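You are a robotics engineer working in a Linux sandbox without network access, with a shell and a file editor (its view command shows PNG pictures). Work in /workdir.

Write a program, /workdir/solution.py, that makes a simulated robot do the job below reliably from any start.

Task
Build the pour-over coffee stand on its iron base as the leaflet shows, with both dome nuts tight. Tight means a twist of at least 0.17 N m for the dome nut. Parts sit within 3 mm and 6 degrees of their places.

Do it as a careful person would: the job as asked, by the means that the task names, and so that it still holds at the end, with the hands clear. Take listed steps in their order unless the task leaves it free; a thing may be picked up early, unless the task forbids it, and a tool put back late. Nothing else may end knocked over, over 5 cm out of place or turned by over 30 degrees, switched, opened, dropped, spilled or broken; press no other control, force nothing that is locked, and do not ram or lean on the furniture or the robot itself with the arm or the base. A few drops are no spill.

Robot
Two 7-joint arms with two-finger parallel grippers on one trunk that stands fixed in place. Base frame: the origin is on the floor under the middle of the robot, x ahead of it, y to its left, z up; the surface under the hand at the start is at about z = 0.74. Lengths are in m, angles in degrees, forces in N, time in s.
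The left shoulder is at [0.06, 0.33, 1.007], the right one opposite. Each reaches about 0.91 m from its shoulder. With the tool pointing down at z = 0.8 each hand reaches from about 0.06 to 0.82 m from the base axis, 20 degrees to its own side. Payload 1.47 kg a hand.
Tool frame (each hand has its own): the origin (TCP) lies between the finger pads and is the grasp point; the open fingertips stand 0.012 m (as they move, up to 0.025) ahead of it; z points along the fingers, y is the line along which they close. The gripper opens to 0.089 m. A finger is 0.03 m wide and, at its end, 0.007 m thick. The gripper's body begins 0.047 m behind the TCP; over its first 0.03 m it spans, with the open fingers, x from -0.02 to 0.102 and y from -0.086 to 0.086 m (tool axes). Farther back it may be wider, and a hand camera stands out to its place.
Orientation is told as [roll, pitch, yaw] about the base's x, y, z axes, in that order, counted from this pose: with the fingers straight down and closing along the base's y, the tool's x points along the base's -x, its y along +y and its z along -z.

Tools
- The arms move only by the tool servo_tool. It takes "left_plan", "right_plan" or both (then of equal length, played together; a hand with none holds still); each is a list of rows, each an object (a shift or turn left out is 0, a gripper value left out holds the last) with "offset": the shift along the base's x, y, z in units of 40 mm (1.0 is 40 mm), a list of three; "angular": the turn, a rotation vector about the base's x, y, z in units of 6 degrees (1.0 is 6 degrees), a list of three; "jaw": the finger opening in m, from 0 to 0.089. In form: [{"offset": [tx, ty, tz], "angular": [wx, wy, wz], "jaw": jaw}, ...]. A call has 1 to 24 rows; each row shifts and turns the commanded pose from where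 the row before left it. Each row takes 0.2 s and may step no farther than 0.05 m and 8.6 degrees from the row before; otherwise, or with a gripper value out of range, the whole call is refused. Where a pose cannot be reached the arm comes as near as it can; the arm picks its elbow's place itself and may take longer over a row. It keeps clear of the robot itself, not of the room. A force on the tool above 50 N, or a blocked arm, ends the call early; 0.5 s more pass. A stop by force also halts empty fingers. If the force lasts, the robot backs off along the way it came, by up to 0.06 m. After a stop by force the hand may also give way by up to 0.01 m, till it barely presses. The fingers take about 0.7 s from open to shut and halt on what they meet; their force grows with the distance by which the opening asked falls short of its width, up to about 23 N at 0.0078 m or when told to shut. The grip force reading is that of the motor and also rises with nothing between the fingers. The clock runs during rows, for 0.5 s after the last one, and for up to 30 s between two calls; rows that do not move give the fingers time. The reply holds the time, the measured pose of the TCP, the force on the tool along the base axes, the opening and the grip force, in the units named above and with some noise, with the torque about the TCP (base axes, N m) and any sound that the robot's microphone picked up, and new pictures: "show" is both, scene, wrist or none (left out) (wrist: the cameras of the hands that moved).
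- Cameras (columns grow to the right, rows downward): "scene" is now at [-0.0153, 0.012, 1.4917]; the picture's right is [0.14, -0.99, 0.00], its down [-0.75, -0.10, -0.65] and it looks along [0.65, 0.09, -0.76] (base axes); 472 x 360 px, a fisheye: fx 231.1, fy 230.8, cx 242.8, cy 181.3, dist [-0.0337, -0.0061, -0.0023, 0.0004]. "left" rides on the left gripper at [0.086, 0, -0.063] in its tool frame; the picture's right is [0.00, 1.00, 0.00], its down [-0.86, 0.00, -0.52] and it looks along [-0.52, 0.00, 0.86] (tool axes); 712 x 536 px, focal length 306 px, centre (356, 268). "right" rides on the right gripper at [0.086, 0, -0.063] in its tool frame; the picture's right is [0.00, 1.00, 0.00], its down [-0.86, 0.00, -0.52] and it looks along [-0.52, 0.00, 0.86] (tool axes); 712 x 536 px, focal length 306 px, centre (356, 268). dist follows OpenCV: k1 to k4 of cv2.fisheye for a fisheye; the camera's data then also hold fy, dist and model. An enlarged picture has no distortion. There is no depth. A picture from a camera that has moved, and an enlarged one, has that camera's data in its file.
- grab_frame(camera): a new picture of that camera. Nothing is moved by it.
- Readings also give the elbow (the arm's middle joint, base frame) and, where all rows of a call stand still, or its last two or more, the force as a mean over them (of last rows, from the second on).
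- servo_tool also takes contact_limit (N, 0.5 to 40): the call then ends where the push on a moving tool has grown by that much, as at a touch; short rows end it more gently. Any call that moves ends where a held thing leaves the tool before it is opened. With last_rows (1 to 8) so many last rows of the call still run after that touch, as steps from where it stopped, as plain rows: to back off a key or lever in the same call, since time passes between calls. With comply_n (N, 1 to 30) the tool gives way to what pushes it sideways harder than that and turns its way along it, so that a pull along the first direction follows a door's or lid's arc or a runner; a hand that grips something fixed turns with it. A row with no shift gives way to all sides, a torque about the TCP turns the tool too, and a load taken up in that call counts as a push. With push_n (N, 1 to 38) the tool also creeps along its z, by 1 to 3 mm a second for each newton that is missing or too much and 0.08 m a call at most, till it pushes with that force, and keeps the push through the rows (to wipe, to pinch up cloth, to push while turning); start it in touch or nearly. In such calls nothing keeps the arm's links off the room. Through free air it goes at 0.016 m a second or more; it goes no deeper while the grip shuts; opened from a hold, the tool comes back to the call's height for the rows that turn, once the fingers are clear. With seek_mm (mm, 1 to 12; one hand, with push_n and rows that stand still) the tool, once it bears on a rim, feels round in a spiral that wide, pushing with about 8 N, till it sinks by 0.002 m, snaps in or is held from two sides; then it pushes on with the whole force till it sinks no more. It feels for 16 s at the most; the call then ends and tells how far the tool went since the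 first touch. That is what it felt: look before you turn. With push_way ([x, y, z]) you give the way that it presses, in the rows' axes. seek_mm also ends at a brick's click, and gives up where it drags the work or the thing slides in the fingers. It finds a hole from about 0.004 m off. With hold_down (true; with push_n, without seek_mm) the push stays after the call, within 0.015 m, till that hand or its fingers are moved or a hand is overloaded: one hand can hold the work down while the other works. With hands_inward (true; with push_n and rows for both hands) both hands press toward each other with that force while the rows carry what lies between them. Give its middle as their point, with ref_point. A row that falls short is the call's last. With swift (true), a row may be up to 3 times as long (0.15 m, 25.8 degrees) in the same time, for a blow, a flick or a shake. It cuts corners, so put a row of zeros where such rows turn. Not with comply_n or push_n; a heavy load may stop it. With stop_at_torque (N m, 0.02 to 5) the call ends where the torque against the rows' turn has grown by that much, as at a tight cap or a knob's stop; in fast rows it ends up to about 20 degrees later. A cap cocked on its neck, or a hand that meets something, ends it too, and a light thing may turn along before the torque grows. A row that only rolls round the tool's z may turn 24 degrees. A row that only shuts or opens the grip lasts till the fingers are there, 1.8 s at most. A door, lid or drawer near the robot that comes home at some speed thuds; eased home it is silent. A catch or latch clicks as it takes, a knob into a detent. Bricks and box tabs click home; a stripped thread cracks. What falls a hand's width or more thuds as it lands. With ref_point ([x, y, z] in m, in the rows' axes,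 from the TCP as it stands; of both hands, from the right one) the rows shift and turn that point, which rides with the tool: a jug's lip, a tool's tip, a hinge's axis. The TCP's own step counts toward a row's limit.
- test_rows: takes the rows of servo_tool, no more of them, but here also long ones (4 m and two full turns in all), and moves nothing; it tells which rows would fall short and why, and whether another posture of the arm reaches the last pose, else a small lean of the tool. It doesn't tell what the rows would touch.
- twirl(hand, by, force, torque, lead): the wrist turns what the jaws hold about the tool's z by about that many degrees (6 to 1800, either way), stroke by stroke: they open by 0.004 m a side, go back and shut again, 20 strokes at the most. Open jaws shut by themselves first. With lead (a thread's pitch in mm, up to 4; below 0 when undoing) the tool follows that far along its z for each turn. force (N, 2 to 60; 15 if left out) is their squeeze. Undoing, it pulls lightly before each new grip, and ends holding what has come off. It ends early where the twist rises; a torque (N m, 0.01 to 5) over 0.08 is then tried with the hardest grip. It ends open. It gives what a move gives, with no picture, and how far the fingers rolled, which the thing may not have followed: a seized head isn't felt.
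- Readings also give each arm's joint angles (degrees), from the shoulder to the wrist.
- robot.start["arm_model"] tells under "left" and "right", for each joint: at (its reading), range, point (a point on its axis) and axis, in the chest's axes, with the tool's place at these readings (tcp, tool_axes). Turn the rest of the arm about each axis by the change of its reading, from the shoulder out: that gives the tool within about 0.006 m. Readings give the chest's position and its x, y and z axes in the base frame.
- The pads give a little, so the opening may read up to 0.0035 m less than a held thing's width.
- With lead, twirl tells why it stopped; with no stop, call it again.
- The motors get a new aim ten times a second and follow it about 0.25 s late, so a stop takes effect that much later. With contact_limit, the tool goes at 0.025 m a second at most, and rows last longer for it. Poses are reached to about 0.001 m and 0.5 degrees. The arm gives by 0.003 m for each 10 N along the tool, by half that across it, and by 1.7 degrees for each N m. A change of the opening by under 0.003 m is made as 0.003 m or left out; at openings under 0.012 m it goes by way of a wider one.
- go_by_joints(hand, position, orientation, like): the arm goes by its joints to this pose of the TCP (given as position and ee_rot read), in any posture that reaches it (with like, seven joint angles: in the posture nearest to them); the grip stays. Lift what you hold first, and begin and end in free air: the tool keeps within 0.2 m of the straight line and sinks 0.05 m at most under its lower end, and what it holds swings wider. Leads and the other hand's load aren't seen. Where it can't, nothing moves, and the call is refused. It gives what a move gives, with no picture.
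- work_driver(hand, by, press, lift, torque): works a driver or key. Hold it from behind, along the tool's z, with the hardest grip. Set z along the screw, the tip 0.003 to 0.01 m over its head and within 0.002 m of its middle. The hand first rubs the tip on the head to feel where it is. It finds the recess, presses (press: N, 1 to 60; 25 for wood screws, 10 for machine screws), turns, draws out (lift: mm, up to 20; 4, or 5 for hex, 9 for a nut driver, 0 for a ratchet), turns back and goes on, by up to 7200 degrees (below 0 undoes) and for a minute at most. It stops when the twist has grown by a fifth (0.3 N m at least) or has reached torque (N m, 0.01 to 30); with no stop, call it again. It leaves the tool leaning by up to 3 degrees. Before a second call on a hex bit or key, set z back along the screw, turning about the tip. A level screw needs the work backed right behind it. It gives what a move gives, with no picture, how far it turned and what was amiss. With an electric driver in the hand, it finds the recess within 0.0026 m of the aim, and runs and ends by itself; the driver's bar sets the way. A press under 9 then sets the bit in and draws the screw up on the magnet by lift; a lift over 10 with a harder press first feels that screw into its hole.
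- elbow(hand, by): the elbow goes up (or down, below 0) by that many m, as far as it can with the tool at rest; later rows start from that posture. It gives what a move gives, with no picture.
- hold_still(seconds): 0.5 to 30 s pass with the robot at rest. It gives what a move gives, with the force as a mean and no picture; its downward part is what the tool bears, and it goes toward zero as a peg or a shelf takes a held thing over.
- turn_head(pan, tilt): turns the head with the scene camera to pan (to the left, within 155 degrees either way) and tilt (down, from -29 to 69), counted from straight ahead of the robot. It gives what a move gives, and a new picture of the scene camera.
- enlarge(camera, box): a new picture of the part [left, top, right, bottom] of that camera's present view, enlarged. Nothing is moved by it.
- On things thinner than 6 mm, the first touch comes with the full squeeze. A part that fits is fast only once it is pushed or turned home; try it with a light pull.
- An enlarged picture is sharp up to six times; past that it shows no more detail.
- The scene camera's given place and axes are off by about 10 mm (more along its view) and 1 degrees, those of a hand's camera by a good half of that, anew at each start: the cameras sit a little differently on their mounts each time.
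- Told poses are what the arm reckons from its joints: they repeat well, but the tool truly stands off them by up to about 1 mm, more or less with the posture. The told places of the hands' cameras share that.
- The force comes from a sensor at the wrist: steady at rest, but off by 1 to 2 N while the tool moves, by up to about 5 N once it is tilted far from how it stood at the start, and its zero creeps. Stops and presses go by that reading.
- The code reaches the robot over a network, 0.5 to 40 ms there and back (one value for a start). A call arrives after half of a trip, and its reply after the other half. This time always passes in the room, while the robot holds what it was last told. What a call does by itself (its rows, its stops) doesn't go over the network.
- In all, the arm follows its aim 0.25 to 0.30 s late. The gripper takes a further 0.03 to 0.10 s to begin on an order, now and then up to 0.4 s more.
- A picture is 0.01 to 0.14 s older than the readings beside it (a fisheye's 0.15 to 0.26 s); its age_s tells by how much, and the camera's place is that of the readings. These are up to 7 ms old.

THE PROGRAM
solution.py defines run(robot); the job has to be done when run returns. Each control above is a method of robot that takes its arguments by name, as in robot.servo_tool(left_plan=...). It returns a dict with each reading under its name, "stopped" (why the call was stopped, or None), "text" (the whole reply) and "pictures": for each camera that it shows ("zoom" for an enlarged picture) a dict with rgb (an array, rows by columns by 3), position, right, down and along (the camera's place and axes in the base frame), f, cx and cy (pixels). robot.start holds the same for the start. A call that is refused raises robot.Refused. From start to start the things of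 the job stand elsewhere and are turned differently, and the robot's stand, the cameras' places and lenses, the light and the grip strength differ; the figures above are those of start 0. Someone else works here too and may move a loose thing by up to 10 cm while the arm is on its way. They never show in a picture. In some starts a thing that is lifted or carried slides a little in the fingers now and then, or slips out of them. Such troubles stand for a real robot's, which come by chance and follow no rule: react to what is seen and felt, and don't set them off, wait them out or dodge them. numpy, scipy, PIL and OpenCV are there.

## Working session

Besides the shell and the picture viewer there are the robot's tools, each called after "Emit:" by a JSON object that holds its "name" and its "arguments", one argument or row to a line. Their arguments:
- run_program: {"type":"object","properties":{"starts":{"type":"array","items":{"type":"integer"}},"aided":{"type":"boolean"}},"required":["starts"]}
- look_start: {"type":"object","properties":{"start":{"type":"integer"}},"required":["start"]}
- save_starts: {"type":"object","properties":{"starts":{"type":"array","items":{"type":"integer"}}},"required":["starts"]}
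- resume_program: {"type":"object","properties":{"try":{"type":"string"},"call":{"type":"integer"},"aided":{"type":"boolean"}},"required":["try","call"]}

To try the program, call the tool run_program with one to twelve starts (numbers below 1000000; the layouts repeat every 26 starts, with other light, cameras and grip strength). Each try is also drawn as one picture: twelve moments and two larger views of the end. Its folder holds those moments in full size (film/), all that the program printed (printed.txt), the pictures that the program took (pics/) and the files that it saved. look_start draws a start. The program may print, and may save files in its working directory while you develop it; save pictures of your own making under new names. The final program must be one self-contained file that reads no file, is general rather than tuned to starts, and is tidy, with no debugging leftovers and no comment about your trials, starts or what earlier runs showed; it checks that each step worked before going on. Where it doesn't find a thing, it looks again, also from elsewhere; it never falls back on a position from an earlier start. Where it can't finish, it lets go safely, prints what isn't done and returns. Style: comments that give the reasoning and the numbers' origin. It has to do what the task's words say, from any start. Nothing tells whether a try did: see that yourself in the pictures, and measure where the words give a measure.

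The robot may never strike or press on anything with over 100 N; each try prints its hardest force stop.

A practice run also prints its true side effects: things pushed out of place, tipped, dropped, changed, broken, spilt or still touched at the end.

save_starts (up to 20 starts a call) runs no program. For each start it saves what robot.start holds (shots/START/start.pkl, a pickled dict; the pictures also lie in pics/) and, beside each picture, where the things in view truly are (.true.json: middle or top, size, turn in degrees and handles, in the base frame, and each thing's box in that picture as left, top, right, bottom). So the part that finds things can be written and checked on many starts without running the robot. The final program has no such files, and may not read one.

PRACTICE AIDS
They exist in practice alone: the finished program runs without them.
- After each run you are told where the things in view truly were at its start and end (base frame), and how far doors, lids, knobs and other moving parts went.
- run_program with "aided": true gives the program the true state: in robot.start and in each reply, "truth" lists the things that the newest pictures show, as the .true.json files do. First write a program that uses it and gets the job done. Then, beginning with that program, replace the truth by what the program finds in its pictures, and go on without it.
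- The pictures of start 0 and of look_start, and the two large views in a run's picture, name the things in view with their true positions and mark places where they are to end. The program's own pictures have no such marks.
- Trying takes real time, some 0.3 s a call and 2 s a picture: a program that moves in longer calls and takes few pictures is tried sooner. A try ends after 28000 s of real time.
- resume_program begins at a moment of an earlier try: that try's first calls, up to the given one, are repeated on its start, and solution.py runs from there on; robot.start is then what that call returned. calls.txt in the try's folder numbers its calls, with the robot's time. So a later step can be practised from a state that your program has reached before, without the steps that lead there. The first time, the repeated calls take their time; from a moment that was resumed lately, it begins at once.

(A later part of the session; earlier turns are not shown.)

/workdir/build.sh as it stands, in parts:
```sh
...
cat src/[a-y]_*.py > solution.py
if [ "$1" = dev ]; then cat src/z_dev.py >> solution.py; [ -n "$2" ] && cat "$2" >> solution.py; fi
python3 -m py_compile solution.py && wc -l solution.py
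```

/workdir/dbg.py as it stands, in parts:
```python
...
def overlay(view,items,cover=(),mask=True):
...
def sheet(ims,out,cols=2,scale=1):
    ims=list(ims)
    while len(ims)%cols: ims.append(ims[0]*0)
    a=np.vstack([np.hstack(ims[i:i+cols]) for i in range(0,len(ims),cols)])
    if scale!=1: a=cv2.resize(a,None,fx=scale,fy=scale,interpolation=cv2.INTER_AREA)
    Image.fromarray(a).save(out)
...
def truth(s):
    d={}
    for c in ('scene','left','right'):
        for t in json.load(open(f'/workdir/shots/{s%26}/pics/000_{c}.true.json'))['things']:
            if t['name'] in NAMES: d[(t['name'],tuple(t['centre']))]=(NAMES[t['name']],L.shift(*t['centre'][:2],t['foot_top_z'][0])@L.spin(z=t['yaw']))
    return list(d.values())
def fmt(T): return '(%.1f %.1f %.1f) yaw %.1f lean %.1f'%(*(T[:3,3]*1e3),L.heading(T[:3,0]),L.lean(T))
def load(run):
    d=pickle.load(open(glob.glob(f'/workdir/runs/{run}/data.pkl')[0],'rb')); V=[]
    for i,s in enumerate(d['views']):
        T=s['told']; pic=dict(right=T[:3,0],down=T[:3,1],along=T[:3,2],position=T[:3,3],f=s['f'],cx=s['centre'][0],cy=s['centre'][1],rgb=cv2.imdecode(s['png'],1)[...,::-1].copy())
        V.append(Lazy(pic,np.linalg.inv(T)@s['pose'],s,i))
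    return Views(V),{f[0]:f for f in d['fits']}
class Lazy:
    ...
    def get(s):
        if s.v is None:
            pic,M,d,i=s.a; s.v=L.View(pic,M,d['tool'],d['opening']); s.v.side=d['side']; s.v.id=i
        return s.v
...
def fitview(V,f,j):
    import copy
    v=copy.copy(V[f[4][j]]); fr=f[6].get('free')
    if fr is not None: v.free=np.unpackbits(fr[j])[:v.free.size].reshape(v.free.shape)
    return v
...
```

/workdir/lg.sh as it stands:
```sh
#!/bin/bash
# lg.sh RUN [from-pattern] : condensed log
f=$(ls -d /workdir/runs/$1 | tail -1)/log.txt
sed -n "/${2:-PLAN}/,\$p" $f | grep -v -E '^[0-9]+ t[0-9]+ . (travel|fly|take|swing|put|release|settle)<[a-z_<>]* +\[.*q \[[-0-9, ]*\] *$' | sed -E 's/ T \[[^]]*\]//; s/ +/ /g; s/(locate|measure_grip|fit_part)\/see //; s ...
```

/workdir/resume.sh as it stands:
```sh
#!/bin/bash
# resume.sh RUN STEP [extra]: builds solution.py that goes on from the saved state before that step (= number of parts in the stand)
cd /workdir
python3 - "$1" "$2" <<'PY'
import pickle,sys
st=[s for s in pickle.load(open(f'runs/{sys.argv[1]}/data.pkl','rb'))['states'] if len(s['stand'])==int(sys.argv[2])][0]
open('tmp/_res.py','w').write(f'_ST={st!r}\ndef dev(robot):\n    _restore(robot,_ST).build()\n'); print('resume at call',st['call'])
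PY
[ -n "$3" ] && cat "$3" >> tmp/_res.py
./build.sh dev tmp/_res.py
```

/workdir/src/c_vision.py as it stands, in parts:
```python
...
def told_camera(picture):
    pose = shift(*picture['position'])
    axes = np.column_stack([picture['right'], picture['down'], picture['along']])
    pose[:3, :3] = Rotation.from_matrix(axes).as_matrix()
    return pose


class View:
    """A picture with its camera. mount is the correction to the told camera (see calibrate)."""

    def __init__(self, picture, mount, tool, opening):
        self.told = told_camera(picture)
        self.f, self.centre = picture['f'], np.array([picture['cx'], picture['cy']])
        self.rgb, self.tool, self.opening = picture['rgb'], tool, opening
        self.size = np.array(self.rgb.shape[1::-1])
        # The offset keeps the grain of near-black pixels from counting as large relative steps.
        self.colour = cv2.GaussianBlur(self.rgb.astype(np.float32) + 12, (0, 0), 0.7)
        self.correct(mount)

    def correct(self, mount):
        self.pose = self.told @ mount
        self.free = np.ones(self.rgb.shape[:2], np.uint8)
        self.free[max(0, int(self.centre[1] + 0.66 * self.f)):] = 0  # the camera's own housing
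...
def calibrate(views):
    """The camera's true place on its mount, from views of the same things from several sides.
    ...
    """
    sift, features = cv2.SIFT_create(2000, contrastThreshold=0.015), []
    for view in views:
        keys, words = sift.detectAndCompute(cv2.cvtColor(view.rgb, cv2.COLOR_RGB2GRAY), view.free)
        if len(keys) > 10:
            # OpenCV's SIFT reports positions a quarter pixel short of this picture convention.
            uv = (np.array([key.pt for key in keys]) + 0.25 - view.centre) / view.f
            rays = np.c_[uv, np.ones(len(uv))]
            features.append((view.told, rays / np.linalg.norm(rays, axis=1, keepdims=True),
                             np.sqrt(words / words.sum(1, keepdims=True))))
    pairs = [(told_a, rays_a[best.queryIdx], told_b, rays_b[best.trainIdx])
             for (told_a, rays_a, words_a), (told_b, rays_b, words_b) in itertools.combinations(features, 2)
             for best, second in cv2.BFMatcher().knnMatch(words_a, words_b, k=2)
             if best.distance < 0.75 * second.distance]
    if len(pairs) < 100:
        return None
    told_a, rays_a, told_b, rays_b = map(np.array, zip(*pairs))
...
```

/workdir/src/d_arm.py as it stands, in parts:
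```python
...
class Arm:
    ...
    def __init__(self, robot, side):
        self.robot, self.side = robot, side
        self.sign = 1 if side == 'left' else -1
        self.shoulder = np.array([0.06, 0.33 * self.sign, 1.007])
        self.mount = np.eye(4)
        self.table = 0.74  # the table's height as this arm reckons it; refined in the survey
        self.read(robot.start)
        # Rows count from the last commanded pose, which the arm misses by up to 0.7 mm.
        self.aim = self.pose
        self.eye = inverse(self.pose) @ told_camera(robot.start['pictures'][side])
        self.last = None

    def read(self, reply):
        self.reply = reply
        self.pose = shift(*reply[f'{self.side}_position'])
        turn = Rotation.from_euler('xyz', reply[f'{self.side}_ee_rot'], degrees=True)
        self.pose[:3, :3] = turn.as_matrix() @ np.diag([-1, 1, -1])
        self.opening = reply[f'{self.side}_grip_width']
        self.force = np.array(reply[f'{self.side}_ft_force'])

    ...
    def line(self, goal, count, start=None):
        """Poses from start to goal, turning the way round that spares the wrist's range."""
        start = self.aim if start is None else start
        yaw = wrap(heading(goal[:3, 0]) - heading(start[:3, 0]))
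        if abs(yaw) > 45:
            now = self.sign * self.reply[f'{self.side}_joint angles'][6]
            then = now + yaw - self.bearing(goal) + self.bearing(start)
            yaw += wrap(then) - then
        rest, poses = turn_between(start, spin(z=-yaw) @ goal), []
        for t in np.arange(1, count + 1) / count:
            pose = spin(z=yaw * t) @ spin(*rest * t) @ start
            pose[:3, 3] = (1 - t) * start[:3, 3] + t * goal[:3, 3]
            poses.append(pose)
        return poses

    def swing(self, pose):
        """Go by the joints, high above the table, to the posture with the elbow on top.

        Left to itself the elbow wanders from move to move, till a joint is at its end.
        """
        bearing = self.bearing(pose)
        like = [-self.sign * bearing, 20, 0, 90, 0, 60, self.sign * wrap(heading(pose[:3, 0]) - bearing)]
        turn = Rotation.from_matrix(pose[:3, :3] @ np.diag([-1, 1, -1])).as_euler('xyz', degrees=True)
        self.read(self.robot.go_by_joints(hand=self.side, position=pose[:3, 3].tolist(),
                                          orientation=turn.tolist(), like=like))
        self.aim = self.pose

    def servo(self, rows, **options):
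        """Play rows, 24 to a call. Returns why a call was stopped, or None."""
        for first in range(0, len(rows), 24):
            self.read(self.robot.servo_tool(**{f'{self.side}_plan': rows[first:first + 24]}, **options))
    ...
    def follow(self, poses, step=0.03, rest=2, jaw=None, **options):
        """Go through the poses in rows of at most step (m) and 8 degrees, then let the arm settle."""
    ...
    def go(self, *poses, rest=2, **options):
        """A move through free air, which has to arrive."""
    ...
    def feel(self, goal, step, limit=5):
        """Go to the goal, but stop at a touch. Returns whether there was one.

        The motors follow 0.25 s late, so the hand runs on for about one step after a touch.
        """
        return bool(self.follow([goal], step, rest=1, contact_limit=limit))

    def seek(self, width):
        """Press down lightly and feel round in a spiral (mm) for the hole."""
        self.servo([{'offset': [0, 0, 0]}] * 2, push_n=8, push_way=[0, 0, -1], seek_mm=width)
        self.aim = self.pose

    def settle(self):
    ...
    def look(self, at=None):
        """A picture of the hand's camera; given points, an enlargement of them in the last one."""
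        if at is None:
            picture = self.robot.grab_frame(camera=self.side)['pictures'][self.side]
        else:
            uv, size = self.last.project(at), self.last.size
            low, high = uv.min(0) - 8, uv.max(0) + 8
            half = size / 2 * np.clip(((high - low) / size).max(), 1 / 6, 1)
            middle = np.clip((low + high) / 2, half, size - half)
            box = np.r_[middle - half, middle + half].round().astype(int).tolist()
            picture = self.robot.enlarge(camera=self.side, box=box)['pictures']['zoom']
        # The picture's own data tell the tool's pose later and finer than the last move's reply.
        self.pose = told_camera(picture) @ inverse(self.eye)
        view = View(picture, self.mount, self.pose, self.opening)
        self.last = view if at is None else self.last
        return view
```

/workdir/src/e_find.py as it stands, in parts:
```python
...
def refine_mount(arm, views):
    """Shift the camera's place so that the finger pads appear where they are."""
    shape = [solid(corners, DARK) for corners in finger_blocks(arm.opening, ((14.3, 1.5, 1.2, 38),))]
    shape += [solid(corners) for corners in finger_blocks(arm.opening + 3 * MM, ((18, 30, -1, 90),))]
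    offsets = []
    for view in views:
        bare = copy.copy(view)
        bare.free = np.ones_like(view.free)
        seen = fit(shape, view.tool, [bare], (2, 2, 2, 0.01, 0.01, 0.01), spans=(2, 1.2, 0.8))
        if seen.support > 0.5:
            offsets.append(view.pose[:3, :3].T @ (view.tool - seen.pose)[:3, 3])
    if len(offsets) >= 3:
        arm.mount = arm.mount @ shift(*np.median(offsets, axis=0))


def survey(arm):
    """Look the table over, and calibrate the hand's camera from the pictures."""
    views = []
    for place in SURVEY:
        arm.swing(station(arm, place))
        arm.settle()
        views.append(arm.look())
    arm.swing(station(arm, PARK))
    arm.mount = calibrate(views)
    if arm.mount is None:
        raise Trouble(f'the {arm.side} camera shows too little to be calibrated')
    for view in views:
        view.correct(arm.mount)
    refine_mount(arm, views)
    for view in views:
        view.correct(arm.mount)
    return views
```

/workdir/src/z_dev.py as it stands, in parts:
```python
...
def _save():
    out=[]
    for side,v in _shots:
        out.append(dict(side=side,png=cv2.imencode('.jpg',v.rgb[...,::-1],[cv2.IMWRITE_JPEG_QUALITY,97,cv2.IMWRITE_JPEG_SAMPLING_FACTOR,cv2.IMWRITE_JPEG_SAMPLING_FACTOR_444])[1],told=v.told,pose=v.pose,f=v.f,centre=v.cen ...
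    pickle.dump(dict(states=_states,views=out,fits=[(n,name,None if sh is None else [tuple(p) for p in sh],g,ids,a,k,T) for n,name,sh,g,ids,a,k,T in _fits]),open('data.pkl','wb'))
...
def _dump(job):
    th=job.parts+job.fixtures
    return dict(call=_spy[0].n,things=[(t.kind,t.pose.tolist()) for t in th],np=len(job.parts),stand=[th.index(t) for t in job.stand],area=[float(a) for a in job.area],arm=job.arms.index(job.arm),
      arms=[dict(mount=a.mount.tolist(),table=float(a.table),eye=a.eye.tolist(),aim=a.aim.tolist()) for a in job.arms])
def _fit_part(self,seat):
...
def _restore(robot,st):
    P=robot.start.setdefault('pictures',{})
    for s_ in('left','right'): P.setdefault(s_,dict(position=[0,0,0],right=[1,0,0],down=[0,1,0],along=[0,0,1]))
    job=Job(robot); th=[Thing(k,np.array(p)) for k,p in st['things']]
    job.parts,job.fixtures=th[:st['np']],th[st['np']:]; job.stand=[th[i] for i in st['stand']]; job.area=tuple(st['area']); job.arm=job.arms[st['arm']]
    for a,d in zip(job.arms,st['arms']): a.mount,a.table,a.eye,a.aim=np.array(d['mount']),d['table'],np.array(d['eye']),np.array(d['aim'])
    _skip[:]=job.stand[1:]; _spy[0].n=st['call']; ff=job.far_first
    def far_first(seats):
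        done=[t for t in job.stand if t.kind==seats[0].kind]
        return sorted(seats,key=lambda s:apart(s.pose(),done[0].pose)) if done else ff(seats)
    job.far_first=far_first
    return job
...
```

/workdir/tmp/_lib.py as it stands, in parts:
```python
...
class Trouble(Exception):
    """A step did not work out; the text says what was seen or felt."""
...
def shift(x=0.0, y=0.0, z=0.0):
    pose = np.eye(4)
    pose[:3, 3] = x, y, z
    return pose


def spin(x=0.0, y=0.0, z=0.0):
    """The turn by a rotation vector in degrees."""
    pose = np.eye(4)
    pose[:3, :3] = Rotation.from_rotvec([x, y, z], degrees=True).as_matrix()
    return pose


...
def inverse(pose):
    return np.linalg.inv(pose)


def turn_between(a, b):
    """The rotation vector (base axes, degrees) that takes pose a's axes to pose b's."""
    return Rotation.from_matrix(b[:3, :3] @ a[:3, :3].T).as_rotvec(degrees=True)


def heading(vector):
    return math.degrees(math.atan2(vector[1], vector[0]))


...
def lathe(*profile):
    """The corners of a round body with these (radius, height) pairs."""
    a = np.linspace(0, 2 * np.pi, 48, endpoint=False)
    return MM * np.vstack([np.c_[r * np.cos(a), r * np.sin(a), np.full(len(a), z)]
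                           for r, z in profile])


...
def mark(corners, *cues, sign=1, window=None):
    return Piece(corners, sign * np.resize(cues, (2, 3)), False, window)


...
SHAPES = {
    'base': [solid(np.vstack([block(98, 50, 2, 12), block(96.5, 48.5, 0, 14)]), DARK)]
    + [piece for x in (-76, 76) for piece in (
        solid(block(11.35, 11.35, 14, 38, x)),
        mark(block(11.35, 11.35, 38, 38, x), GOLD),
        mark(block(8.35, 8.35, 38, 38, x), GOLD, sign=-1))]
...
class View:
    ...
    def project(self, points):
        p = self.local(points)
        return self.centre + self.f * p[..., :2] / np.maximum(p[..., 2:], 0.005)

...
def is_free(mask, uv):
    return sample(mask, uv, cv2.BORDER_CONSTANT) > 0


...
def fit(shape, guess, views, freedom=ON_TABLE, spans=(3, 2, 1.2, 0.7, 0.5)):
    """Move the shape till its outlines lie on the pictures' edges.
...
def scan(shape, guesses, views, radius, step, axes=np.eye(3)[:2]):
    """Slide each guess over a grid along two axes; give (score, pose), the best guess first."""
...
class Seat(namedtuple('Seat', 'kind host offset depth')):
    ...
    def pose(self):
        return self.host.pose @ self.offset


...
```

```bash
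cd /workdir && cat > tmp/t3.py <<'EOF'
import dbg,numpy as np,re,sys,pickle
L=dbg.L
run=sys.argv[1]
d=pickle.load(open(f'runs/{run}/data.pkl','rb'))['views']
calls=[l.split() for l in open(f'runs/{run}/calls.txt')]
pos={}
for l in open(f'runs/{run}/log.txt'):
    m=re.match(r'(\d+) t\d+ (.) .*?\[([-\d., ]+)\] F',l)
    if m: pos[int(m[1])]=np.array(eval(m[3]))
k=0
for c in calls:
    if c[3] in('grab_frame','enlarge'):
        n=int(c[0])
        if c[3]=='grab_frame' and n-1 in pos and k<int(sys.argv[2]):
            T=d[k]['tool']; e=T[:3,3]*1e3-pos[n-1]
            print(k,d[k]['side'],'base',np.round(e,1),'tool',np.round(T[:3,:3].T@e,1),'yaw %.0f'%L.heading(T[:3,0]))
        k+=1
EOF
python3 tmp/t3.py 010_start4 45
```

```text
0 left base [ 0.2 -0.  -0.2] tool [-0.2 -0.   0.2] yaw -180
1 left base [-0.  -0.1 -0.1] tool [ 0.  -0.1  0.1] yaw -165
2 left base [-0.1 -0.1 -0.2] tool [0.1 0.1 0.2] yaw -90
3 left base [ 0.1 -0.6 -0.2] tool [0.1 0.6 0.2] yaw -0
4 left base [ 0.4 -0.2 -0.4] tool [0.2 0.2 0.6] yaw -0
5 left base [ 0.3 -0.7 -0.1] tool [0.2 0.7 0.3] yaw 0
6 left base [ 0.2 -0.6  0.2] tool [ 0.3  0.6 -0. ] yaw -0
7 right base [0.1 0.2 0.3] tool [-0.1  0.2 -0.3] yaw 180
8 right base [0.2 0.3 0.4] tool [-0.2  0.4 -0.4] yaw 165
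9 right base [ 1.  -0.   0.4] tool [-0.   1.  -0.4] yaw 90
10 right base [ 0.7 -1.5  0.3] tool [ 0.7  1.5 -0.3] yaw 0
11 right base [-0.  -1.4  0.4] tool [ 0.2  1.4 -0.3] yaw -0
12 right base [ 0.2 -1.4  0.3] tool [ 0.3  1.4 -0.1] yaw 0
13 right base [ 0.3 -1.4  0.4] tool [ 0.5  1.4 -0.2] yaw 0
14 left base [-0.2 -0.7 -0.2] tool [0.4 0.3 0.5] yaw -91
15 left base [-0.  -0.5 -0.1] tool [0.3 0.  0.3] yaw -88
17 left base [-0.1 -0.5  0. ] tool [0.4 0.1 0.3] yaw -82
18 left base [ 0.  -0.7 -0.2] tool [-0.1  0.7  0.2] yaw 0
20 left base [ 0.3 -0.5 -0.1] tool [0.2 0.5 0.3] yaw -1
21 left base [ 0.2 -0.6 -0. ] tool [0.1 0.6 0.1] yaw 3
22 left base [ 0.6 -0.5 -0.1] tool [0.4 0.6 0.4] yaw 3
24 left base [ 0.3 -0.5  0.1] tool [0.3 0.5 0.1] yaw 8
25 left base [ 0.2 -0.8 -0.3] tool [-0.   0.7  0.4] yaw -1
27 left base [ 0.2 -0.5 -0.2] tool [0.  0.5 0.3] yaw -1
29 left base [ 0.4 -0.3  0. ] tool [0.3 0.3 0.2] yaw -2
31 left base [ 0.3 -0.6  0. ] tool [0.2 0.6 0.1] yaw -2
32 left base [ 0.1 -0.3 -0.1] tool [0.  0.3 0.1] yaw 1
33 left base [ 0.  -0.4 -0.1] tool [0.  0.4 0.1] yaw 1
35 left base [ 0.4 -0.6 -0.3] tool [0.3 0.6 0.4] yaw -1
36 left base [-0.2 -0.2 -0. ] tool [0.1 0.3 0. ] yaw -60
37 left base [ 0.2 -0.6 -0.3] tool [0.5 0.1 0.4] yaw -60
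38 left base [-0.3 -0.1 -0.1] tool [0.2 0.3 0.1] yaw -97
39 left base [-0.1 -0.4 -0.5] tool [0.4 0.1 0.5] yaw -97
41 left base [-0.3  0.1  0. ] tool [-0.1  0.3 -0. ] yaw -97
42 left base [ 0.1  0.2 -0.3] tool [-0.2 -0.1  0.3] yaw -90
43 left base [-0.2 -0.1 -0.2] tool [0.2 0.2 0.2] yaw -90
44 left base [ 0.2 -0.6 -0.2] tool [0.2 0.6 0.2] yaw -0
```

```bash
cd /workdir && for s in 6 5 3; do echo start $s; python3 tmp/t3.py 006_start$s 14; done; python3 - <<'EOF'
import pickle,numpy as np
for s in range(13):
    st=pickle.load(open(f'shots/{s}/start.pkl','rb'))
    print(s,[ (np.round((np.array(st[h+'_position'])-np.array(st['arm_model'][h]['tcp'])-np.array(st['chest position']))*1e3,1).tolist(), np.round((st['pictures'][h]['position']-np.array(st[h+'_position']))*1e3,1).tolist()) for h in('left','right')], st['right_grip_width'])
EOF
```

```text
start 6
0 left base [0. 0. 0.] tool [0. 0. 0.] yaw -180
1 left base [ 0.  0. -0.] tool [-0. -0.  0.] yaw -180
2 left base [0. 0. 0.] tool [-0.  0. -0.] yaw -90
3 left base [-0.  0.  0.] tool [-0. -0.  0.] yaw 0
4 left base [0. 0. 0.] tool [ 0. -0. -0.] yaw -0
5 left base [ 0.  0. -0.] tool [-0.  0.  0.] yaw -0
6 left base [0. 0. 0.] tool [ 0.  0. -0.] yaw 0
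7 right base [0. 0. 0.] tool [0. 0. 0.] yaw 180
8 right base [0. 0. 0.] tool [0. 0. 0.] yaw 180
9 right base [0. 0. 0.] tool [0. 0. 0.] yaw 90
10 right base [0. 0. 0.] tool [-0. -0. -0.] yaw -0
11 right base [0. 0. 0.] tool [0. 0. 0.] yaw -0
12 right base [-0.  0.  0.] tool [-0.  0. -0.] yaw -0
13 right base [0. 0. 0.] tool [0. 0. 0.] yaw 0
start 5
0 left base [-0.  0.  0.] tool [0. 0. 0.] yaw 180
1 left base [-0.  0.  0.] tool [0. 0. 0.] yaw 180
2 left base [0. 0. 0.] tool [0. 0. 0.] yaw -90
3 left base [ 0.  0. -0.] tool [ 0. -0.  0.] yaw -0
4 left base [0. 0. 0.] tool [0. 0. 0.] yaw 0
5 left base [ 0. -0.  0.] tool [-0.  0. -0.] yaw 0
6 left base [0. 0. 0.] tool [ 0.  0. -0.] yaw -0
7 right base [0. 0. 0.] tool [-0.  0. -0.] yaw -180
8 right base [ 0. -0.  0.] tool [ 0. -0.  0.] yaw 180
9 right base [0. 0. 0.] tool [0. 0. 0.] yaw 90
10 right base [0. 0. 0.] tool [ 0.  0. -0.] yaw -0
11 right base [ 0.  0. -0.] tool [-0.  0.  0.] yaw -0
12 right base [0. 0. 0.] tool [0. 0. 0.] yaw -0
13 right base [0. 0. 0.] tool [0. 0. 0.] yaw 0
start 3
0 left base [ 0. -0. -0.] tool [-0. -0.  0.] yaw 180
1 left base [0. 0. 0.] tool [0. 0. 0.] yaw 180
2 left base [0. 0. 0.] tool [-0. -0. -0.] yaw -90
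3 left base [ 0. -0. -0.] tool [-0.  0.  0.] yaw 0
4 left base [0. 0. 0.] tool [0. 0. 0.] yaw -0
5 left base [0. 0. 0.] tool [0. 0. 0.] yaw -0
6 left base [0. 0. 0.] tool [ 0.  0. -0.] yaw -0
7 right base [0. 0. 0.] tool [0. 0. 0.] yaw 180
8 right base [0. 0. 0.] tool [0. 0. 0.] yaw 180
9 right base [-0. -0.  0.] tool [-0. -0.  0.] yaw 90
10 right base [ 0. -0.  0.] tool [ 0.  0. -0.] yaw -0
11 right base [ 0. -0.  0.] tool [-0.  0.  0.] yaw 0
12 right base [0. 0. 0.] tool [0. 0. 0.] yaw 0
13 right base [ 0.  0. -0.] tool [-0.  0.  0.] yaw -0
0 [([-0.1, 0.1, -0.2], [-86.3, 0.1, 63.4]), ([-0.2, 0.1, -0.1], [-86.2, -0.6, 62.9])] 0.0888
1 [([-0.3, 0.4, -0.0], [-86.2, 0.2, 63.1]), ([-0.2, 0.3, 0.1], [-86.4, 0.7, 62.4])] 0.0888
2 [([-0.2, 0.4, 0.3], [-85.9, -0.5, 63.1]), ([-0.1, -0.0, 0.2], [-83.8, 0.8, 59.7])] 0.0888
3 [([-0.2, 0.3, -0.1], [-85.8, 0.1, 63.8]), ([0.1, 0.0, 0.0], [-85.8, 0.7, 63.0])] 0.0887
4 [([-0.1, 0.1, 0.1], [-86.3, -0.3, 63.4]), ([-0.1, 0.1, 0.2], [-86.0, -0.8, 62.3])] 0.0888
5 [([0.1, 0.2, 0.2], [-85.9, -0.2, 63.2]), ([0.2, 0.4, 0.0], [-85.5, -0.9, 62.7])] 0.0889
6 [([0.2, 0.2, -0.1], [-86.1, -0.8, 63.5]), ([0.1, -0.1, -0.1], [-83.5, -0.2, 59.6])] 0.0888
7 [([-0.4, 0.4, 0.1], [-85.8, -0.2, 63.4]), ([0.1, 0.2, -0.1], [-86.2, -0.7, 62.9])] 0.0888
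8 [([0.1, -0.0, 0.0], [-86.0, 0.1, 63.5]), ([0.1, 0.0, 0.1], [-85.5, 0.4, 62.8])] 0.0888
9 [([-0.2, 0.1, 0.0], [-86.2, 0.2, 63.5]), ([-0.1, 0.1, 0.0], [-86.5, 0.8, 62.4])] 0.0888
10 [([-0.2, 0.5, -0.1], [-85.8, -0.1, 63.5]), ([-0.1, 0.3, -0.1], [-85.7, -0.3, 62.7])] 0.0887
11 [([0.2, 0.2, -0.1], [-84.9, 0.1, 61.4]), ([0.3, 0.1, 0.1], [-85.9, -0.1, 62.4])] 0.0888
12 [([-0.3, 0.3, 0.1], [-86.0, -0.3, 63.4]), ([-0.2, 0.3, 0.1], [-86.7, -0.6, 62.2])] 0.0888
```

```bash
cd /workdir && python3 - <<'EOF'
import pickle,numpy as np
for s in (6,11,5,9):
    d=pickle.load(open(f'runs/006_start{s}/data.pkl','rb'))['views']
    for side in('left','right'):
        A=[];y=[]
        for v in d[:14]:
            if v['side']!=side: continue
            T=v['tool']; e=np.linalg.inv(T)@v['told']
            if s==6 and side=='right': print(np.round(e[:3,3]*1e3,1),np.round(e[:3,0],3),np.round(e[:3,2],3))
            A.append(np.c_[T[:3,:3],np.eye(3)]); y.append((v['told']-T)[:3,3]*1e3)
        A=np.vstack(A); y=np.concatenate(y); x=np.linalg.lstsq(A,y,rcond=None)[0]
        print(s,side,'eye',x[:3].round(2),'b',x[3:].round(2),'rms',np.std(A@x-y).round(2))
EOF
```

```text
6 left eye [ 86.04   0.09 -62.57] b [ 0.09 -0.04  0.79] rms 0.17
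[ 83.8   0.  -59.4] [0.001 1.    0.002] [-0.517 -0.001  0.856]
[ 83.6  -0.4 -59.5] [0.001 1.    0.001] [-0.517 -0.     0.856]
[ 83.9   0.7 -59.5] [-0.001  1.     0.   ] [-0.518 -0.001  0.855]
[ 84.5   0.5 -59.7] [-0.001  1.    -0.001] [-0.518  0.     0.855]
[ 84.4   0.6 -59.6] [ 0.001  1.    -0.001] [-0.517  0.002  0.856]
[ 84.2   0.1 -59.3] [ 0.001  1.    -0.001] [-0.517  0.002  0.856]
[ 84.    0.4 -59.5] [ 0.     1.    -0.001] [-0.517  0.001  0.856]
6 right eye [ 84.13   0.13 -60.04] b [ 0.42 -0.27 -0.5 ] rms 0.16
11 left eye [ 8.487e+01  4.000e-02 -6.075e+01] b [0.1  0.11 0.37] rms 0.15
11 right eye [ 8.605e+01 -5.000e-02 -6.298e+01] b [ 0.54  0.18 -0.34] rms 0.15
5 left eye [ 8.621e+01 -1.000e-02 -6.293e+01] b [ 0.05 -0.15  0.5 ] rms 0.11
5 right eye [ 8.611e+01 -1.000e-02 -6.310e+01] b [ 0.4  -0.65 -0.35] rms 0.11
9 left eye [ 8.607e+01 -4.000e-02 -6.260e+01] b [-0.17  0.27  0.97] rms 0.12
9 right eye [ 86.07  -0.18 -62.6 ] b [-0.04  0.74  0.08] rms 0.17
```

```bash
cd /workdir
python3 - <<'EOF'
import re
def sub(path, old, new, count=1):
    s=open(path).read(); assert s.count(old)>=1, (path, old[:60]); open(path,'w').write(s.replace(old,new) if count==0 else s.replace(old,new,count))
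c='src/c_vision.py'
sub(c,'''    """A picture with its camera. mount is the correction to the told camera (see calibrate)."""

    def __init__(self, picture, mount, tool, opening):
        self.told = told_camera(picture)
''','''    """A picture with its camera; eye is the camera's pose in the tool frame."""

    def __init__(self, picture, tool, eye, opening):
''')
sub(c,'''        self.correct(mount)

    def correct(self, mount):
        self.pose = self.told @ mount
''','''        self.mount(eye)

    def mount(self, eye):
        self.pose = self.tool @ eye
''')
sub(c,"features.append((view.told,","features.append((view.pose,")
d='src/d_arm.py'
sub(d,"        self.mount = np.eye(4)\n","")
sub(d,"        self.eye = inverse(self.pose) @ told_camera(robot.start['pictures'][side])\n","        self.eye = self.told_eye = inverse(self.pose) @ told_camera(robot.start['pictures'][side])\n")
sub(d,'''        # The picture's own data tell the tool's pose later and finer than the last move's reply.
        self.pose = told_camera(picture) @ inverse(self.eye)
        view = View(picture, self.mount, self.pose, self.opening)
''','''        # The picture's data tell the tool's turn more finely than a reply does. The position stays
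        # the reply's: the two differ by up to 1 mm, and it is the reply's that the rows go by.
        tool = told_camera(picture) @ inverse(self.told_eye)
        tool[:3, 3] = self.pose[:3, 3]
        self.pose = tool
        view = View(picture, tool, self.eye, self.opening)
''')
sub(d,'''        return bool(self.follow([goal], step, rest=1, contact_limit=limit))

    def seek(self, width):
        """Press down lightly and feel round in a spiral (mm) for the hole."""
        self.servo([{'offset': [0, 0, 0]}] * 2, push_n=8, push_way=[0, 0, -1], seek_mm=width)
        self.aim = self.pose
''','''        start = self.aim
        stopped = self.follow([goal], step, rest=1, contact_limit=limit)
        if stopped and "row's line" in stopped:
            # The rows now count from the point on their line that the tool got to.
            way = (goal - start)[:3, 3]
            share = (self.pose - start)[:3, 3] @ way / (way @ way)
            self.aim = spin(*share * turn_between(start, goal)) @ start
            self.aim[:3, 3] = start[:3, 3] + share * way
        return bool(stopped)

    def twirl(self, **options):
        """Turn the held nut. Returns why that ended, or None."""
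        self.read(self.robot.twirl(hand=self.side, **options))
        self.aim = self.pose
        return self.reply['stopped']
''')
sub(d,'''        self.read(self.robot.go_by_joints(hand=self.side, position=pose[:3, 3].tolist(),
                                          orientation=turn.tolist(), like=like))
        self.aim = self.pose
''','''        try:
            self.read(self.robot.go_by_joints(hand=self.side, position=pose[:3, 3].tolist(),
                                              orientation=turn.tolist(), like=like))
            self.aim = self.pose
        except self.robot.Refused:
            self.go(*map(self.leaned, self.line(pose, 12)))
''')
e='src/e_find.py'
sub(e,"        arm.mount = arm.mount @ shift(*np.median(offsets, axis=0))","        arm.eye = arm.eye @ shift(*np.median(offsets, axis=0))")
sub(e,'''    arm.mount = calibrate(views)
    if arm.mount is None:
        raise Trouble(f'the {arm.side} camera shows too little to be calibrated')
    for view in views:
        view.correct(arm.mount)
    refine_mount(arm, views)
    for view in views:
        view.correct(arm.mount)
''','''    correction = calibrate(views)
    if correction is None:
        raise Trouble(f'the {arm.side} camera shows too little to be calibrated')
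    arm.eye = arm.eye @ correction
    for view in views:
        view.mount(arm.eye)
    refine_mount(arm, views)
    for view in views:
        view.mount(arm.eye)
''')
z='src/z_dev.py'
sub(z,"told=v.told,","")
sub(z,"dict(mount=a.mount.tolist(),","dict(told_eye=a.told_eye.tolist(),")
sub(z,"a.mount,a.table,a.eye,a.aim=np.array(d['mount'])","a.told_eye,a.table,a.eye,a.aim=np.array(d['told_eye'])")
sub('dbg.py','''        T=s['told']; pic=dict(right=T[:3,0],down=T[:3,1],along=T[:3,2],position=T[:3,3],f=s['f'],''','''        T=s['tool']; pic=dict(f=s['f'],''')
sub('dbg.py',"L.View(pic,M,d['tool'],d['opening'])","L.View(pic,d['tool'],M,d['opening'])")
EOF
grep -n "twirl\|screw" runs/010_start3/log.txt | cut -c1-520; ./lg.sh 010_start3 "STEP 7" | cut -c1-200
```

```text
221:190 t323 R screw<fit_part {'by': 1800, 'lead': 1.0, 'torque': 0.25} [663.8, -77.6, 906.6] F [-0.2, 0.3, 0.0] T [-0.06, -0.02, -0.01] jaw 37.2/0 q [38, 41, -24, 71, 17, 69, 163]  ['fingers rolled: 1050.0', 'strokes: 7']
223:193 t384 R screw<fit_part {'by': 1800, 'lead': 1.0, 'torque': 0.25} [663.4, -77.7, 905.5] F [-0.1, 0.1, 0.2] T [-0.03, -0.01, -0.01] jaw 36.5/0 q [37, 40, -22, 72, 16, 68, 164]  ['fingers rolled: 900.0', 'strokes: 6']
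225:196 t419 R screw<fit_part {'by': 1800, 'lead': 1.0, 'torque': 0.25} [664.5, -76.8, 905.2] F [-0.1, 0.1, -0.1] T [-0.03, -0.02, 0.0] jaw 36.5/0 q [18, 39, 5, 72, -3, 67, 13] STOP the twist at the wrist rose to the torque asked for ['fingers rolled: 249.0', 'strokes: 4', 'stopped: the twist at the wrist rose to the torque asked for']
256:225 t512 L screw<fit_part {'by': 1800, 'lead': 1.0, 'torque': 0.25} [664.1, 76.6, 905.2] F [0.0, 1.2, 0.4] T [-0.18, 0.0, 0.0] jaw 37.6/0 q [0, 45, 35, 68, -26, 73, -165]  ['fingers rolled: 1100.0', 'strokes: 7']
258:228 t572 L screw<fit_part {'by': 1800, 'lead': 1.0, 'torque': 0.25} [664.1, 77.2, 902.6] F [0.3, 1.3, 0.5] T [-0.19, 0.06, 0.0] jaw 37.2/0 q [1, 44, 34, 69, -23, 71, -156]  ['fingers rolled: 890.0', 'strokes: 6']
260:231 t598 L screw<fit_part {'by': 1800, 'lead': 1.0, 'torque': 0.25} [663.0, 75.9, 902.2] F [-0.3, 1.0, 0.2] T [-0.14, -0.04, 0.0] jaw 36.5/0 q [5, 43, 27, 70, -19, 70, -122] STOP the twist at the wrist rose to the torque asked for ['fingers rolled: 154.0', 'strokes: 3', 'stopped: the twist at the wrist rose to the torque asked for']
STEP 7 dripper call 236 real 1396
PLAN dripper right 12.7 30 165 (450.5 -159.2 739.4) yaw 0.2 lean 0.0
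 fit#73 is_there/see dripper v[78] sup 0.99 n 305 moved [ 0.2 -0.3 -1.8] (449.7 -159.5 738.1) yaw 31.1 lean 0.0
 fit#74 is_there/see filter v[78] sup 0.00 n 0 moved [0. 0. 0.] (683.7 -187.9 740.9) yaw 0.5 lean 0.0
 fit#75 dripper v[79, 80] sup 0.86 n 835 moved [ 0.2 -0.1 -1. ] (449.8 -159.3 738.9) yaw 30.0 lean 0.0
246 t614 R feel<take  [428.1, -121.0, 807.0] F [0.0, 0.4, -0.7] jaw 28.3/0 q [38, 9, -1, 135, -30, 41, 30] 
 fit#76 dripper v[81] sup 0.72 n 289 moved [0.6 1.9 1.5] (450.4 -157.4 740.4) yaw 29.4 lean 0.0
248 t615 R set_jaw<take [428.3, -121.6, 807.6] F [0.7, -0.9, 1.2] jaw 6.5/28 q [38, 9, -1, 135, -30, 42, 30] 
 fit#77 dripper v[82] sup 0.77 n 262 moved [-0.5 1.7 0.5] (656.4 -18.3 887.7) yaw 73.8 lean 0.6
 fit#78 bridge v[82] sup 0.96 n 100 moved [ 0.6 0.6 -0.3] (664.5 -0.7 864.5) yaw -90.2 lean 0.0
 off [ 0.51 -0.02 0.29] [-0.15 0.28 0.14]
256 t629 R feel<put  [625.5, 10.1, 930.3] F [-1.3, 1.1, -0.1] jaw 6.5/28 q [36, 29, -1, 87, -20, 51, -28] STOP touch13 
 left True 1.55 [-0.19 0.88]
257 t630 R set_jaw<release [625.5, 10.0, 930.3] F [0.0, 0.2, -0.4] jaw 19.9/0 q [36, 29, -1, 87, -20, 51, -28] 
 fit#79 dripper v[83] sup 0.86 n 325 moved [ 0.7 -0.4 -2.2] (665.2 -1.1 860.3) yaw 74.2 lean 0.0
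STEP 8 filter call 259 real 1487
PLAN filter right 12.1 105 0 (687.7 -183.9 740.9) yaw 0.5 lean 0.0
 fit#80 is_there/see filter v[84] sup 0.69 n 240 moved [-1.8 0.8 1.3] (687.0 -184.1 742.1) yaw 106.0 lean 0.0
 fit#81 filter v[85, 86] sup 0.78 n 712 moved [-0.4 0.1 -0.1] (686.3 -183.8 740.7) yaw 105.8 lean 0.0
268 t642 R feel<take  [639.4, -196.6, 819.3] F [-0.1, 0.2, 0.0] jaw 23.9/0 q [9, 24, 3, 120, 0, 13, -94] 
 fit#82 filter v[87] sup 0.85 n 271 moved [ 0.1 -0.1 -0.5] (686.4 -184.0 740.2) yaw 105.8 lean 0.0
270 t643 R set_jaw<take [639.4, -196.5, 819.4] F [0.0, 0.2, -0.1] jaw 4.0/26 q [9, 24, 3, 120, 0, 13, -94] 
 fit#83 filter v[88] sup 0.81 n 248 moved [-0.5 -0. 0.5] (659.0 -19.0 944.5) yaw 74.1 lean 1.4
 fit#84 dripper v[88] sup 0.82 n 337 moved [ 0.5 -0.3 -2.5] (665.0 -1.0 860.1) yaw 73.7 lean 0.0
 off [-0.37 0.16 0.27] [ 0.05 -0.29 0.07]
278 t659 R feel<put  [618.0, 11.9, 973.2] F [0.2, 0.3, -0.7] jaw 4.0/26 q [33, 25, 3, 87, -22, 54, -25] 
279 t663 R feel<put  [618.1, 12.6, 957.0] F [-0.4, 0.4, -0.1] jaw 4.0/25 q [33, 26, 3, 89, -23, 52, -24] STOP touch16 
 left True 1.86 [-0.07 0.46]
280 t664 R set_jaw<release [618.1, 12.5, 957.0] F [-0.3, 0.2, -0.3] jaw 18.1/0 q [33, 26, 3, 89, -23, 52, -24] 
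 fit#85 filter v[89] sup 0.47 n 278 moved [ 0.6 -0.5 -0.7] (666.6 -4.5 875.9) yaw 72.5 lean 0.0
real 1588.8651058673859
```

```bash
cd /workdir && python3 dbg.py 010_start3 0.9 2 f81:1 f82 f83 f85 f76 f79
```

```text
(no output)
```

View /workdir/tmp/a.png

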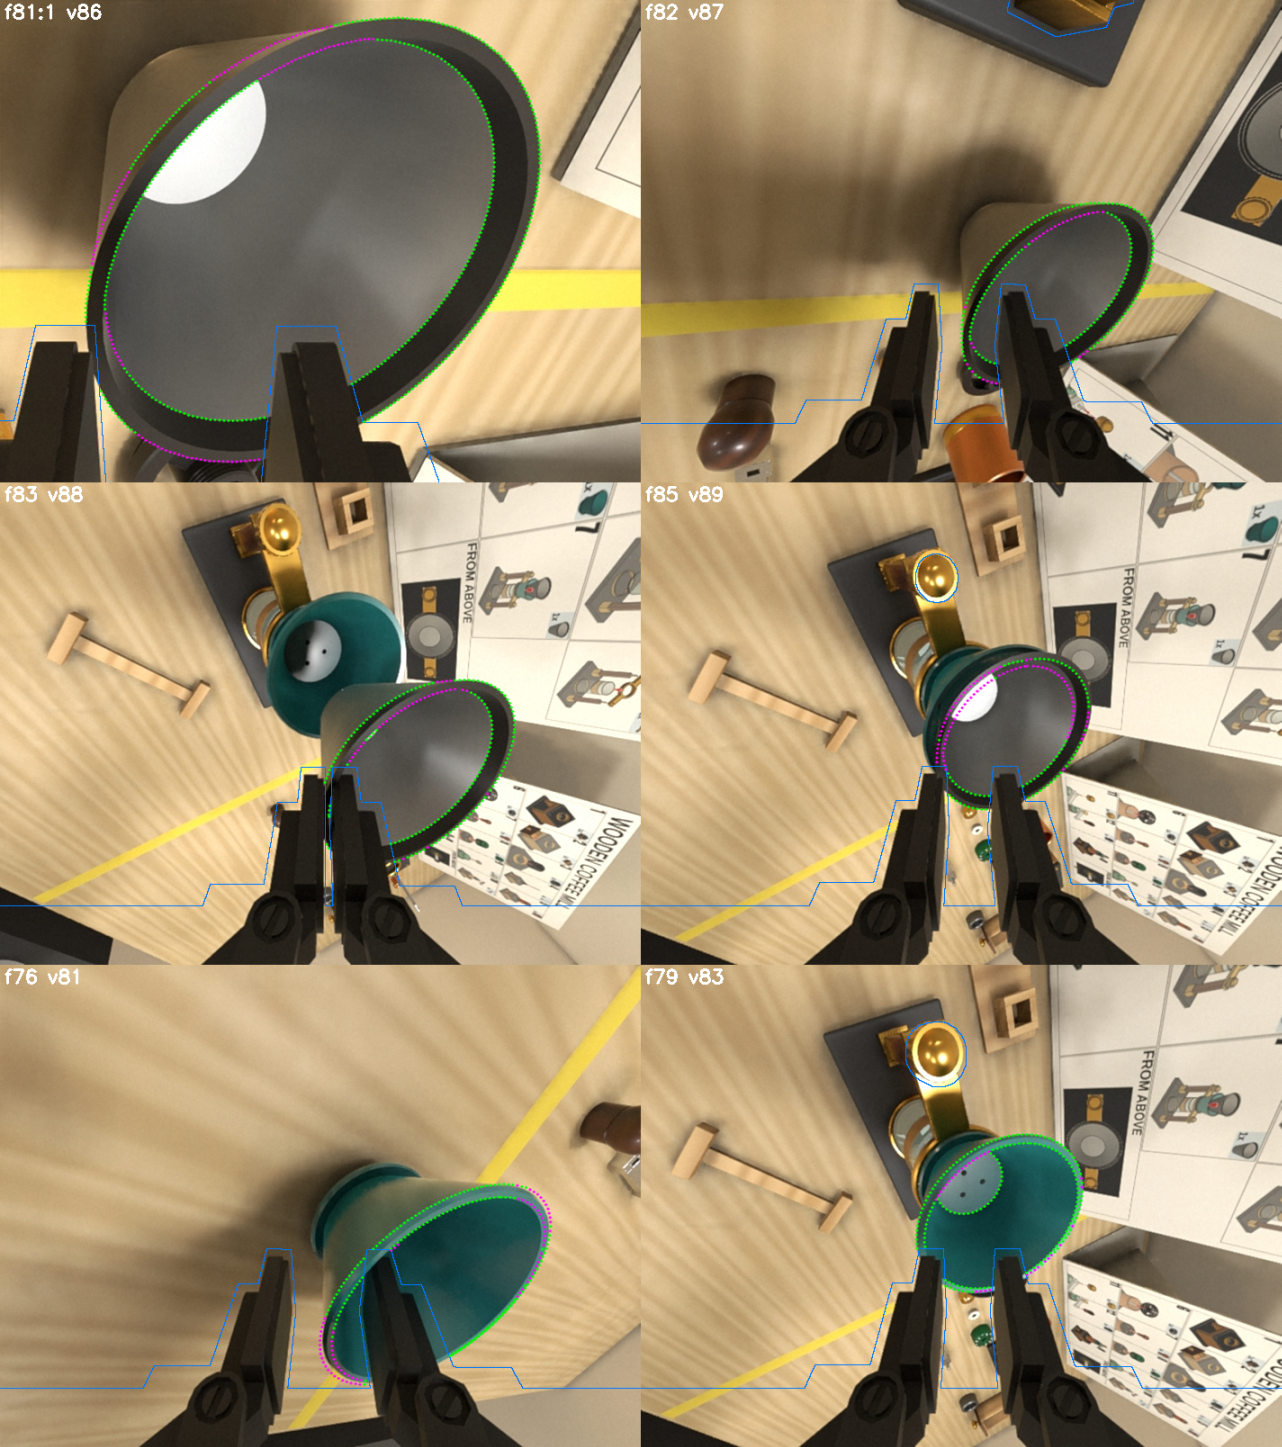

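```bash
cd /workdir && python3 - <<'EOF'
import dbg,numpy as np
L=dbg.L
V,F=dbg.load('010_start3')
ims=[]
for n,fr in ((85,L.LOOSE),(76,L.ON_TABLE),(79,L.LOOSE),(83,L.LOOSE)):
    f=F[n]; v=dbg.fitview(V,f,0)
    r=L.fit(L.SHAPES[f[1]],f[3],[v],fr,spans=(4,3,3,2,2,1.2,0.7,0.5)); print(n,dbg.fmt(r.pose),r.support,np.round(r.pose[:3,2],3))
    x=dbg.overlay(v,[(f[1],r.pose)]); ims.append(dbg.cv2.resize(x[130:430,230:560],None,fx=2,fy=2))
dbg.sheet(ims,'tmp/a.png')
EOF
```

```text
85 (667.9 -3.6 876.2) yaw 73.2 lean 2.1 0.5806451612903226 [-0.037  0.002  0.999]
76 (450.1 -157.1 740.5) yaw 28.2 lean 0.0 0.7 [-0.  0.  1.]
79 (665.1 -1.1 860.3) yaw 74.6 lean 0.1 0.8518518518518519 [0.001 0.001 1.   ]
83 (659.0 -19.0 944.5) yaw 72.9 lean 1.4 0.8024193548387096 [-0.003  0.024  1.   ]
```

View /workdir/tmp/a.png

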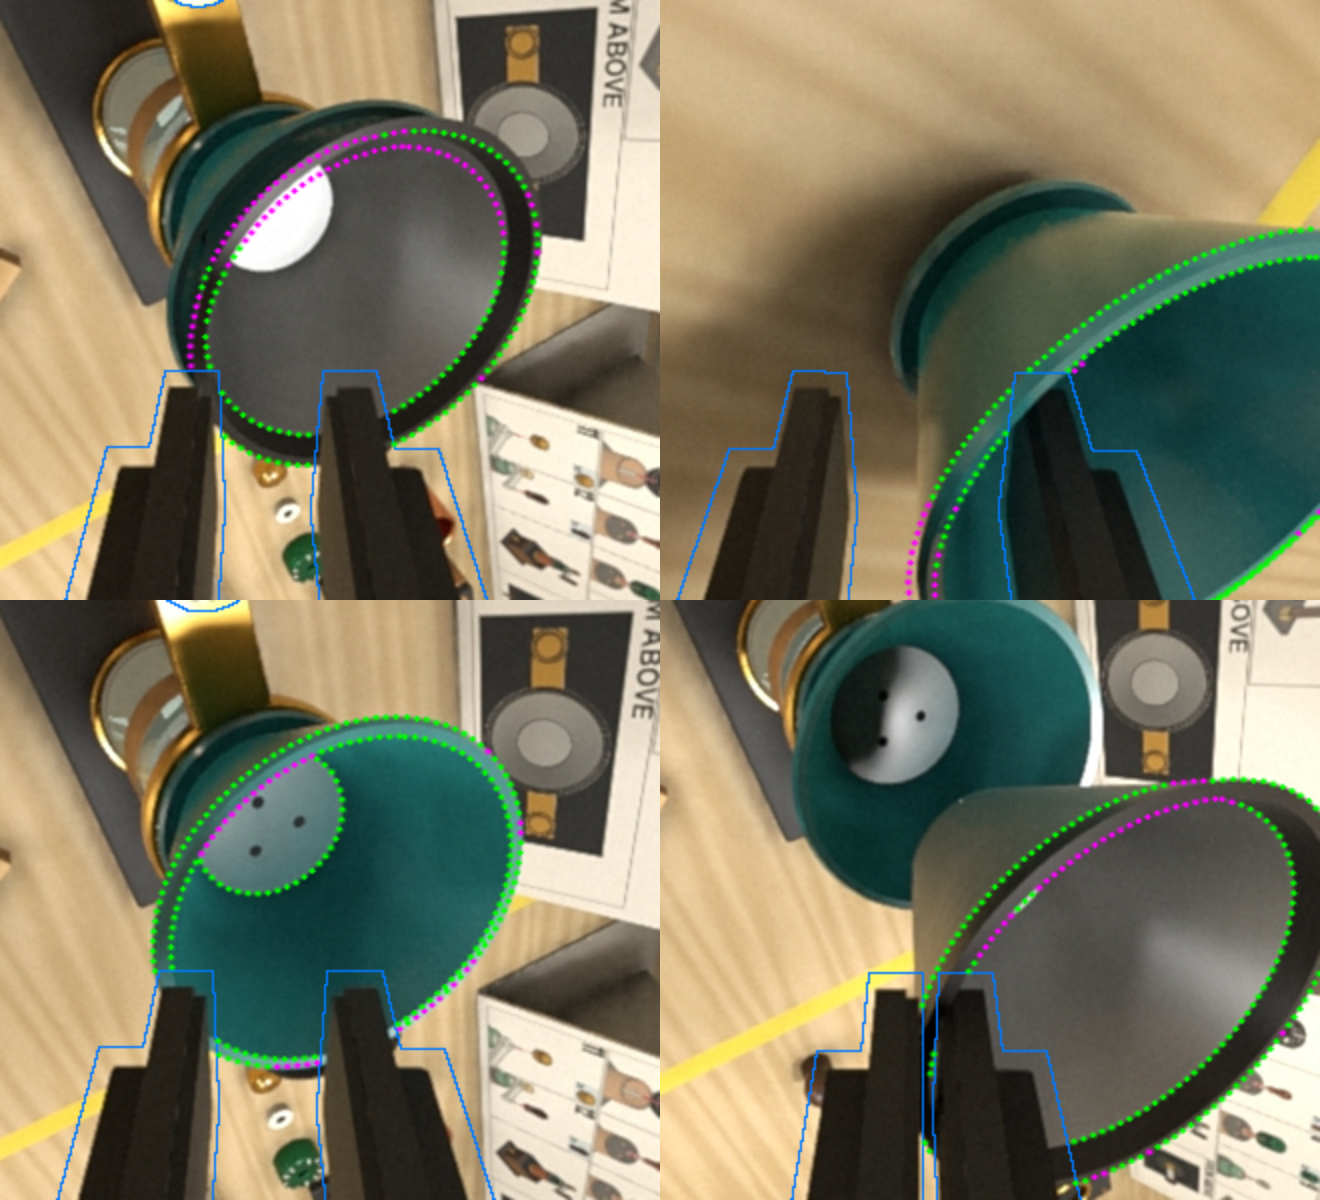

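```bash
cd /workdir && cat > tmp/t4.py <<'EOF'
import dbg,numpy as np
from scipy.optimize import least_squares
L=dbg.L
# joint refinement of filter circles on survey views of several starts
for run in ('010_start3','010_start4','006_start5','006_start9'):
    V,F=dbg.load(run); s=int(run.split('start')[1])
    T=[t for k,t in dbg.truth(s) if k=='filter'][0]
    views=[v for v in V[7:14] if L.is_free(v.free,v.project(T[None,None,:3,3]))]
    base=[t for k,t in dbg.truth(s) if k=='base'][0]
    zb=L.fit(L.SHAPES['base'],base,V[7:14],L.UPRIGHT).pose[2,3]
    T[2,3]=zb
    _,T=L.scan(L.SHAPES['filter'],[T],views,0.004,0.001)[0]
    r=L.fit(L.SHAPES['filter'],T,views,L.UPRIGHT); print(run,len(views),'table %.1f'%(zb*1e3),dbg.fmt(r.pose),round(r.support,2))
    best=[]
    for rad in np.arange(14,21,0.5):
        sh=[L.mark(L.lathe((rad,3)),L.LIGHT,window=L.lathe((39,60)))]
        q=L.fit(sh,r.pose,views,(20,20,20,.01,.01,.01),spans=(3,2,1.2,.7)); best.append((round(q.support,2),rad,np.round((q.pose-r.pose)[:3,3]*1e3,1).tolist(),q.count))
    print(sorted(best)[-3:])
EOF
python3 tmp/t4.py
```

```text
010_start3 6 table 738.8 (687.8 -184.3 740.3) yaw -17.1 lean 0.0 0.73
[(0.67, np.float64(19.5), [-0.1, -0.2, -0.0], 206), (0.92, np.float64(20.0), [0.2, 0.1, -0.9], 213), (0.98, np.float64(20.5), [0.0, 0.3, -1.8], 218)]
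010_start4 7 table 739.5 (726.6 -75.3 741.1) yaw 65.8 lean 0.0 0.68
[(0.76, np.float64(19.5), [0.5, 0.1, 0.8], 236), (0.91, np.float64(20.5), [0.4, 0.1, -1.9], 244), (0.94, np.float64(20.0), [0.4, -0.1, -0.5], 240)]
006_start5 7 table 740.3 (619.7 -272.6 740.7) yaw 90.9 lean 0.0 0.69
[(0.74, np.float64(19.5), [-0.5, 0.9, 0.1], 183), (0.89, np.float64(20.0), [-0.4, 0.7, -1.0], 188), (0.95, np.float64(20.5), [-0.3, 0.7, -1.6], 189)]
006_start9 7 table 739.6 (714.4 -83.9 741.7) yaw -113.6 lean 0.0 0.64
[(0.71, np.float64(19.5), [0.6, 0.4, -0.7], 239), (0.93, np.float64(20.0), [0.4, -0.0, -1.2], 245), (0.93, np.float64(20.5), [0.2, -0.0, -2.2], 249)]
```

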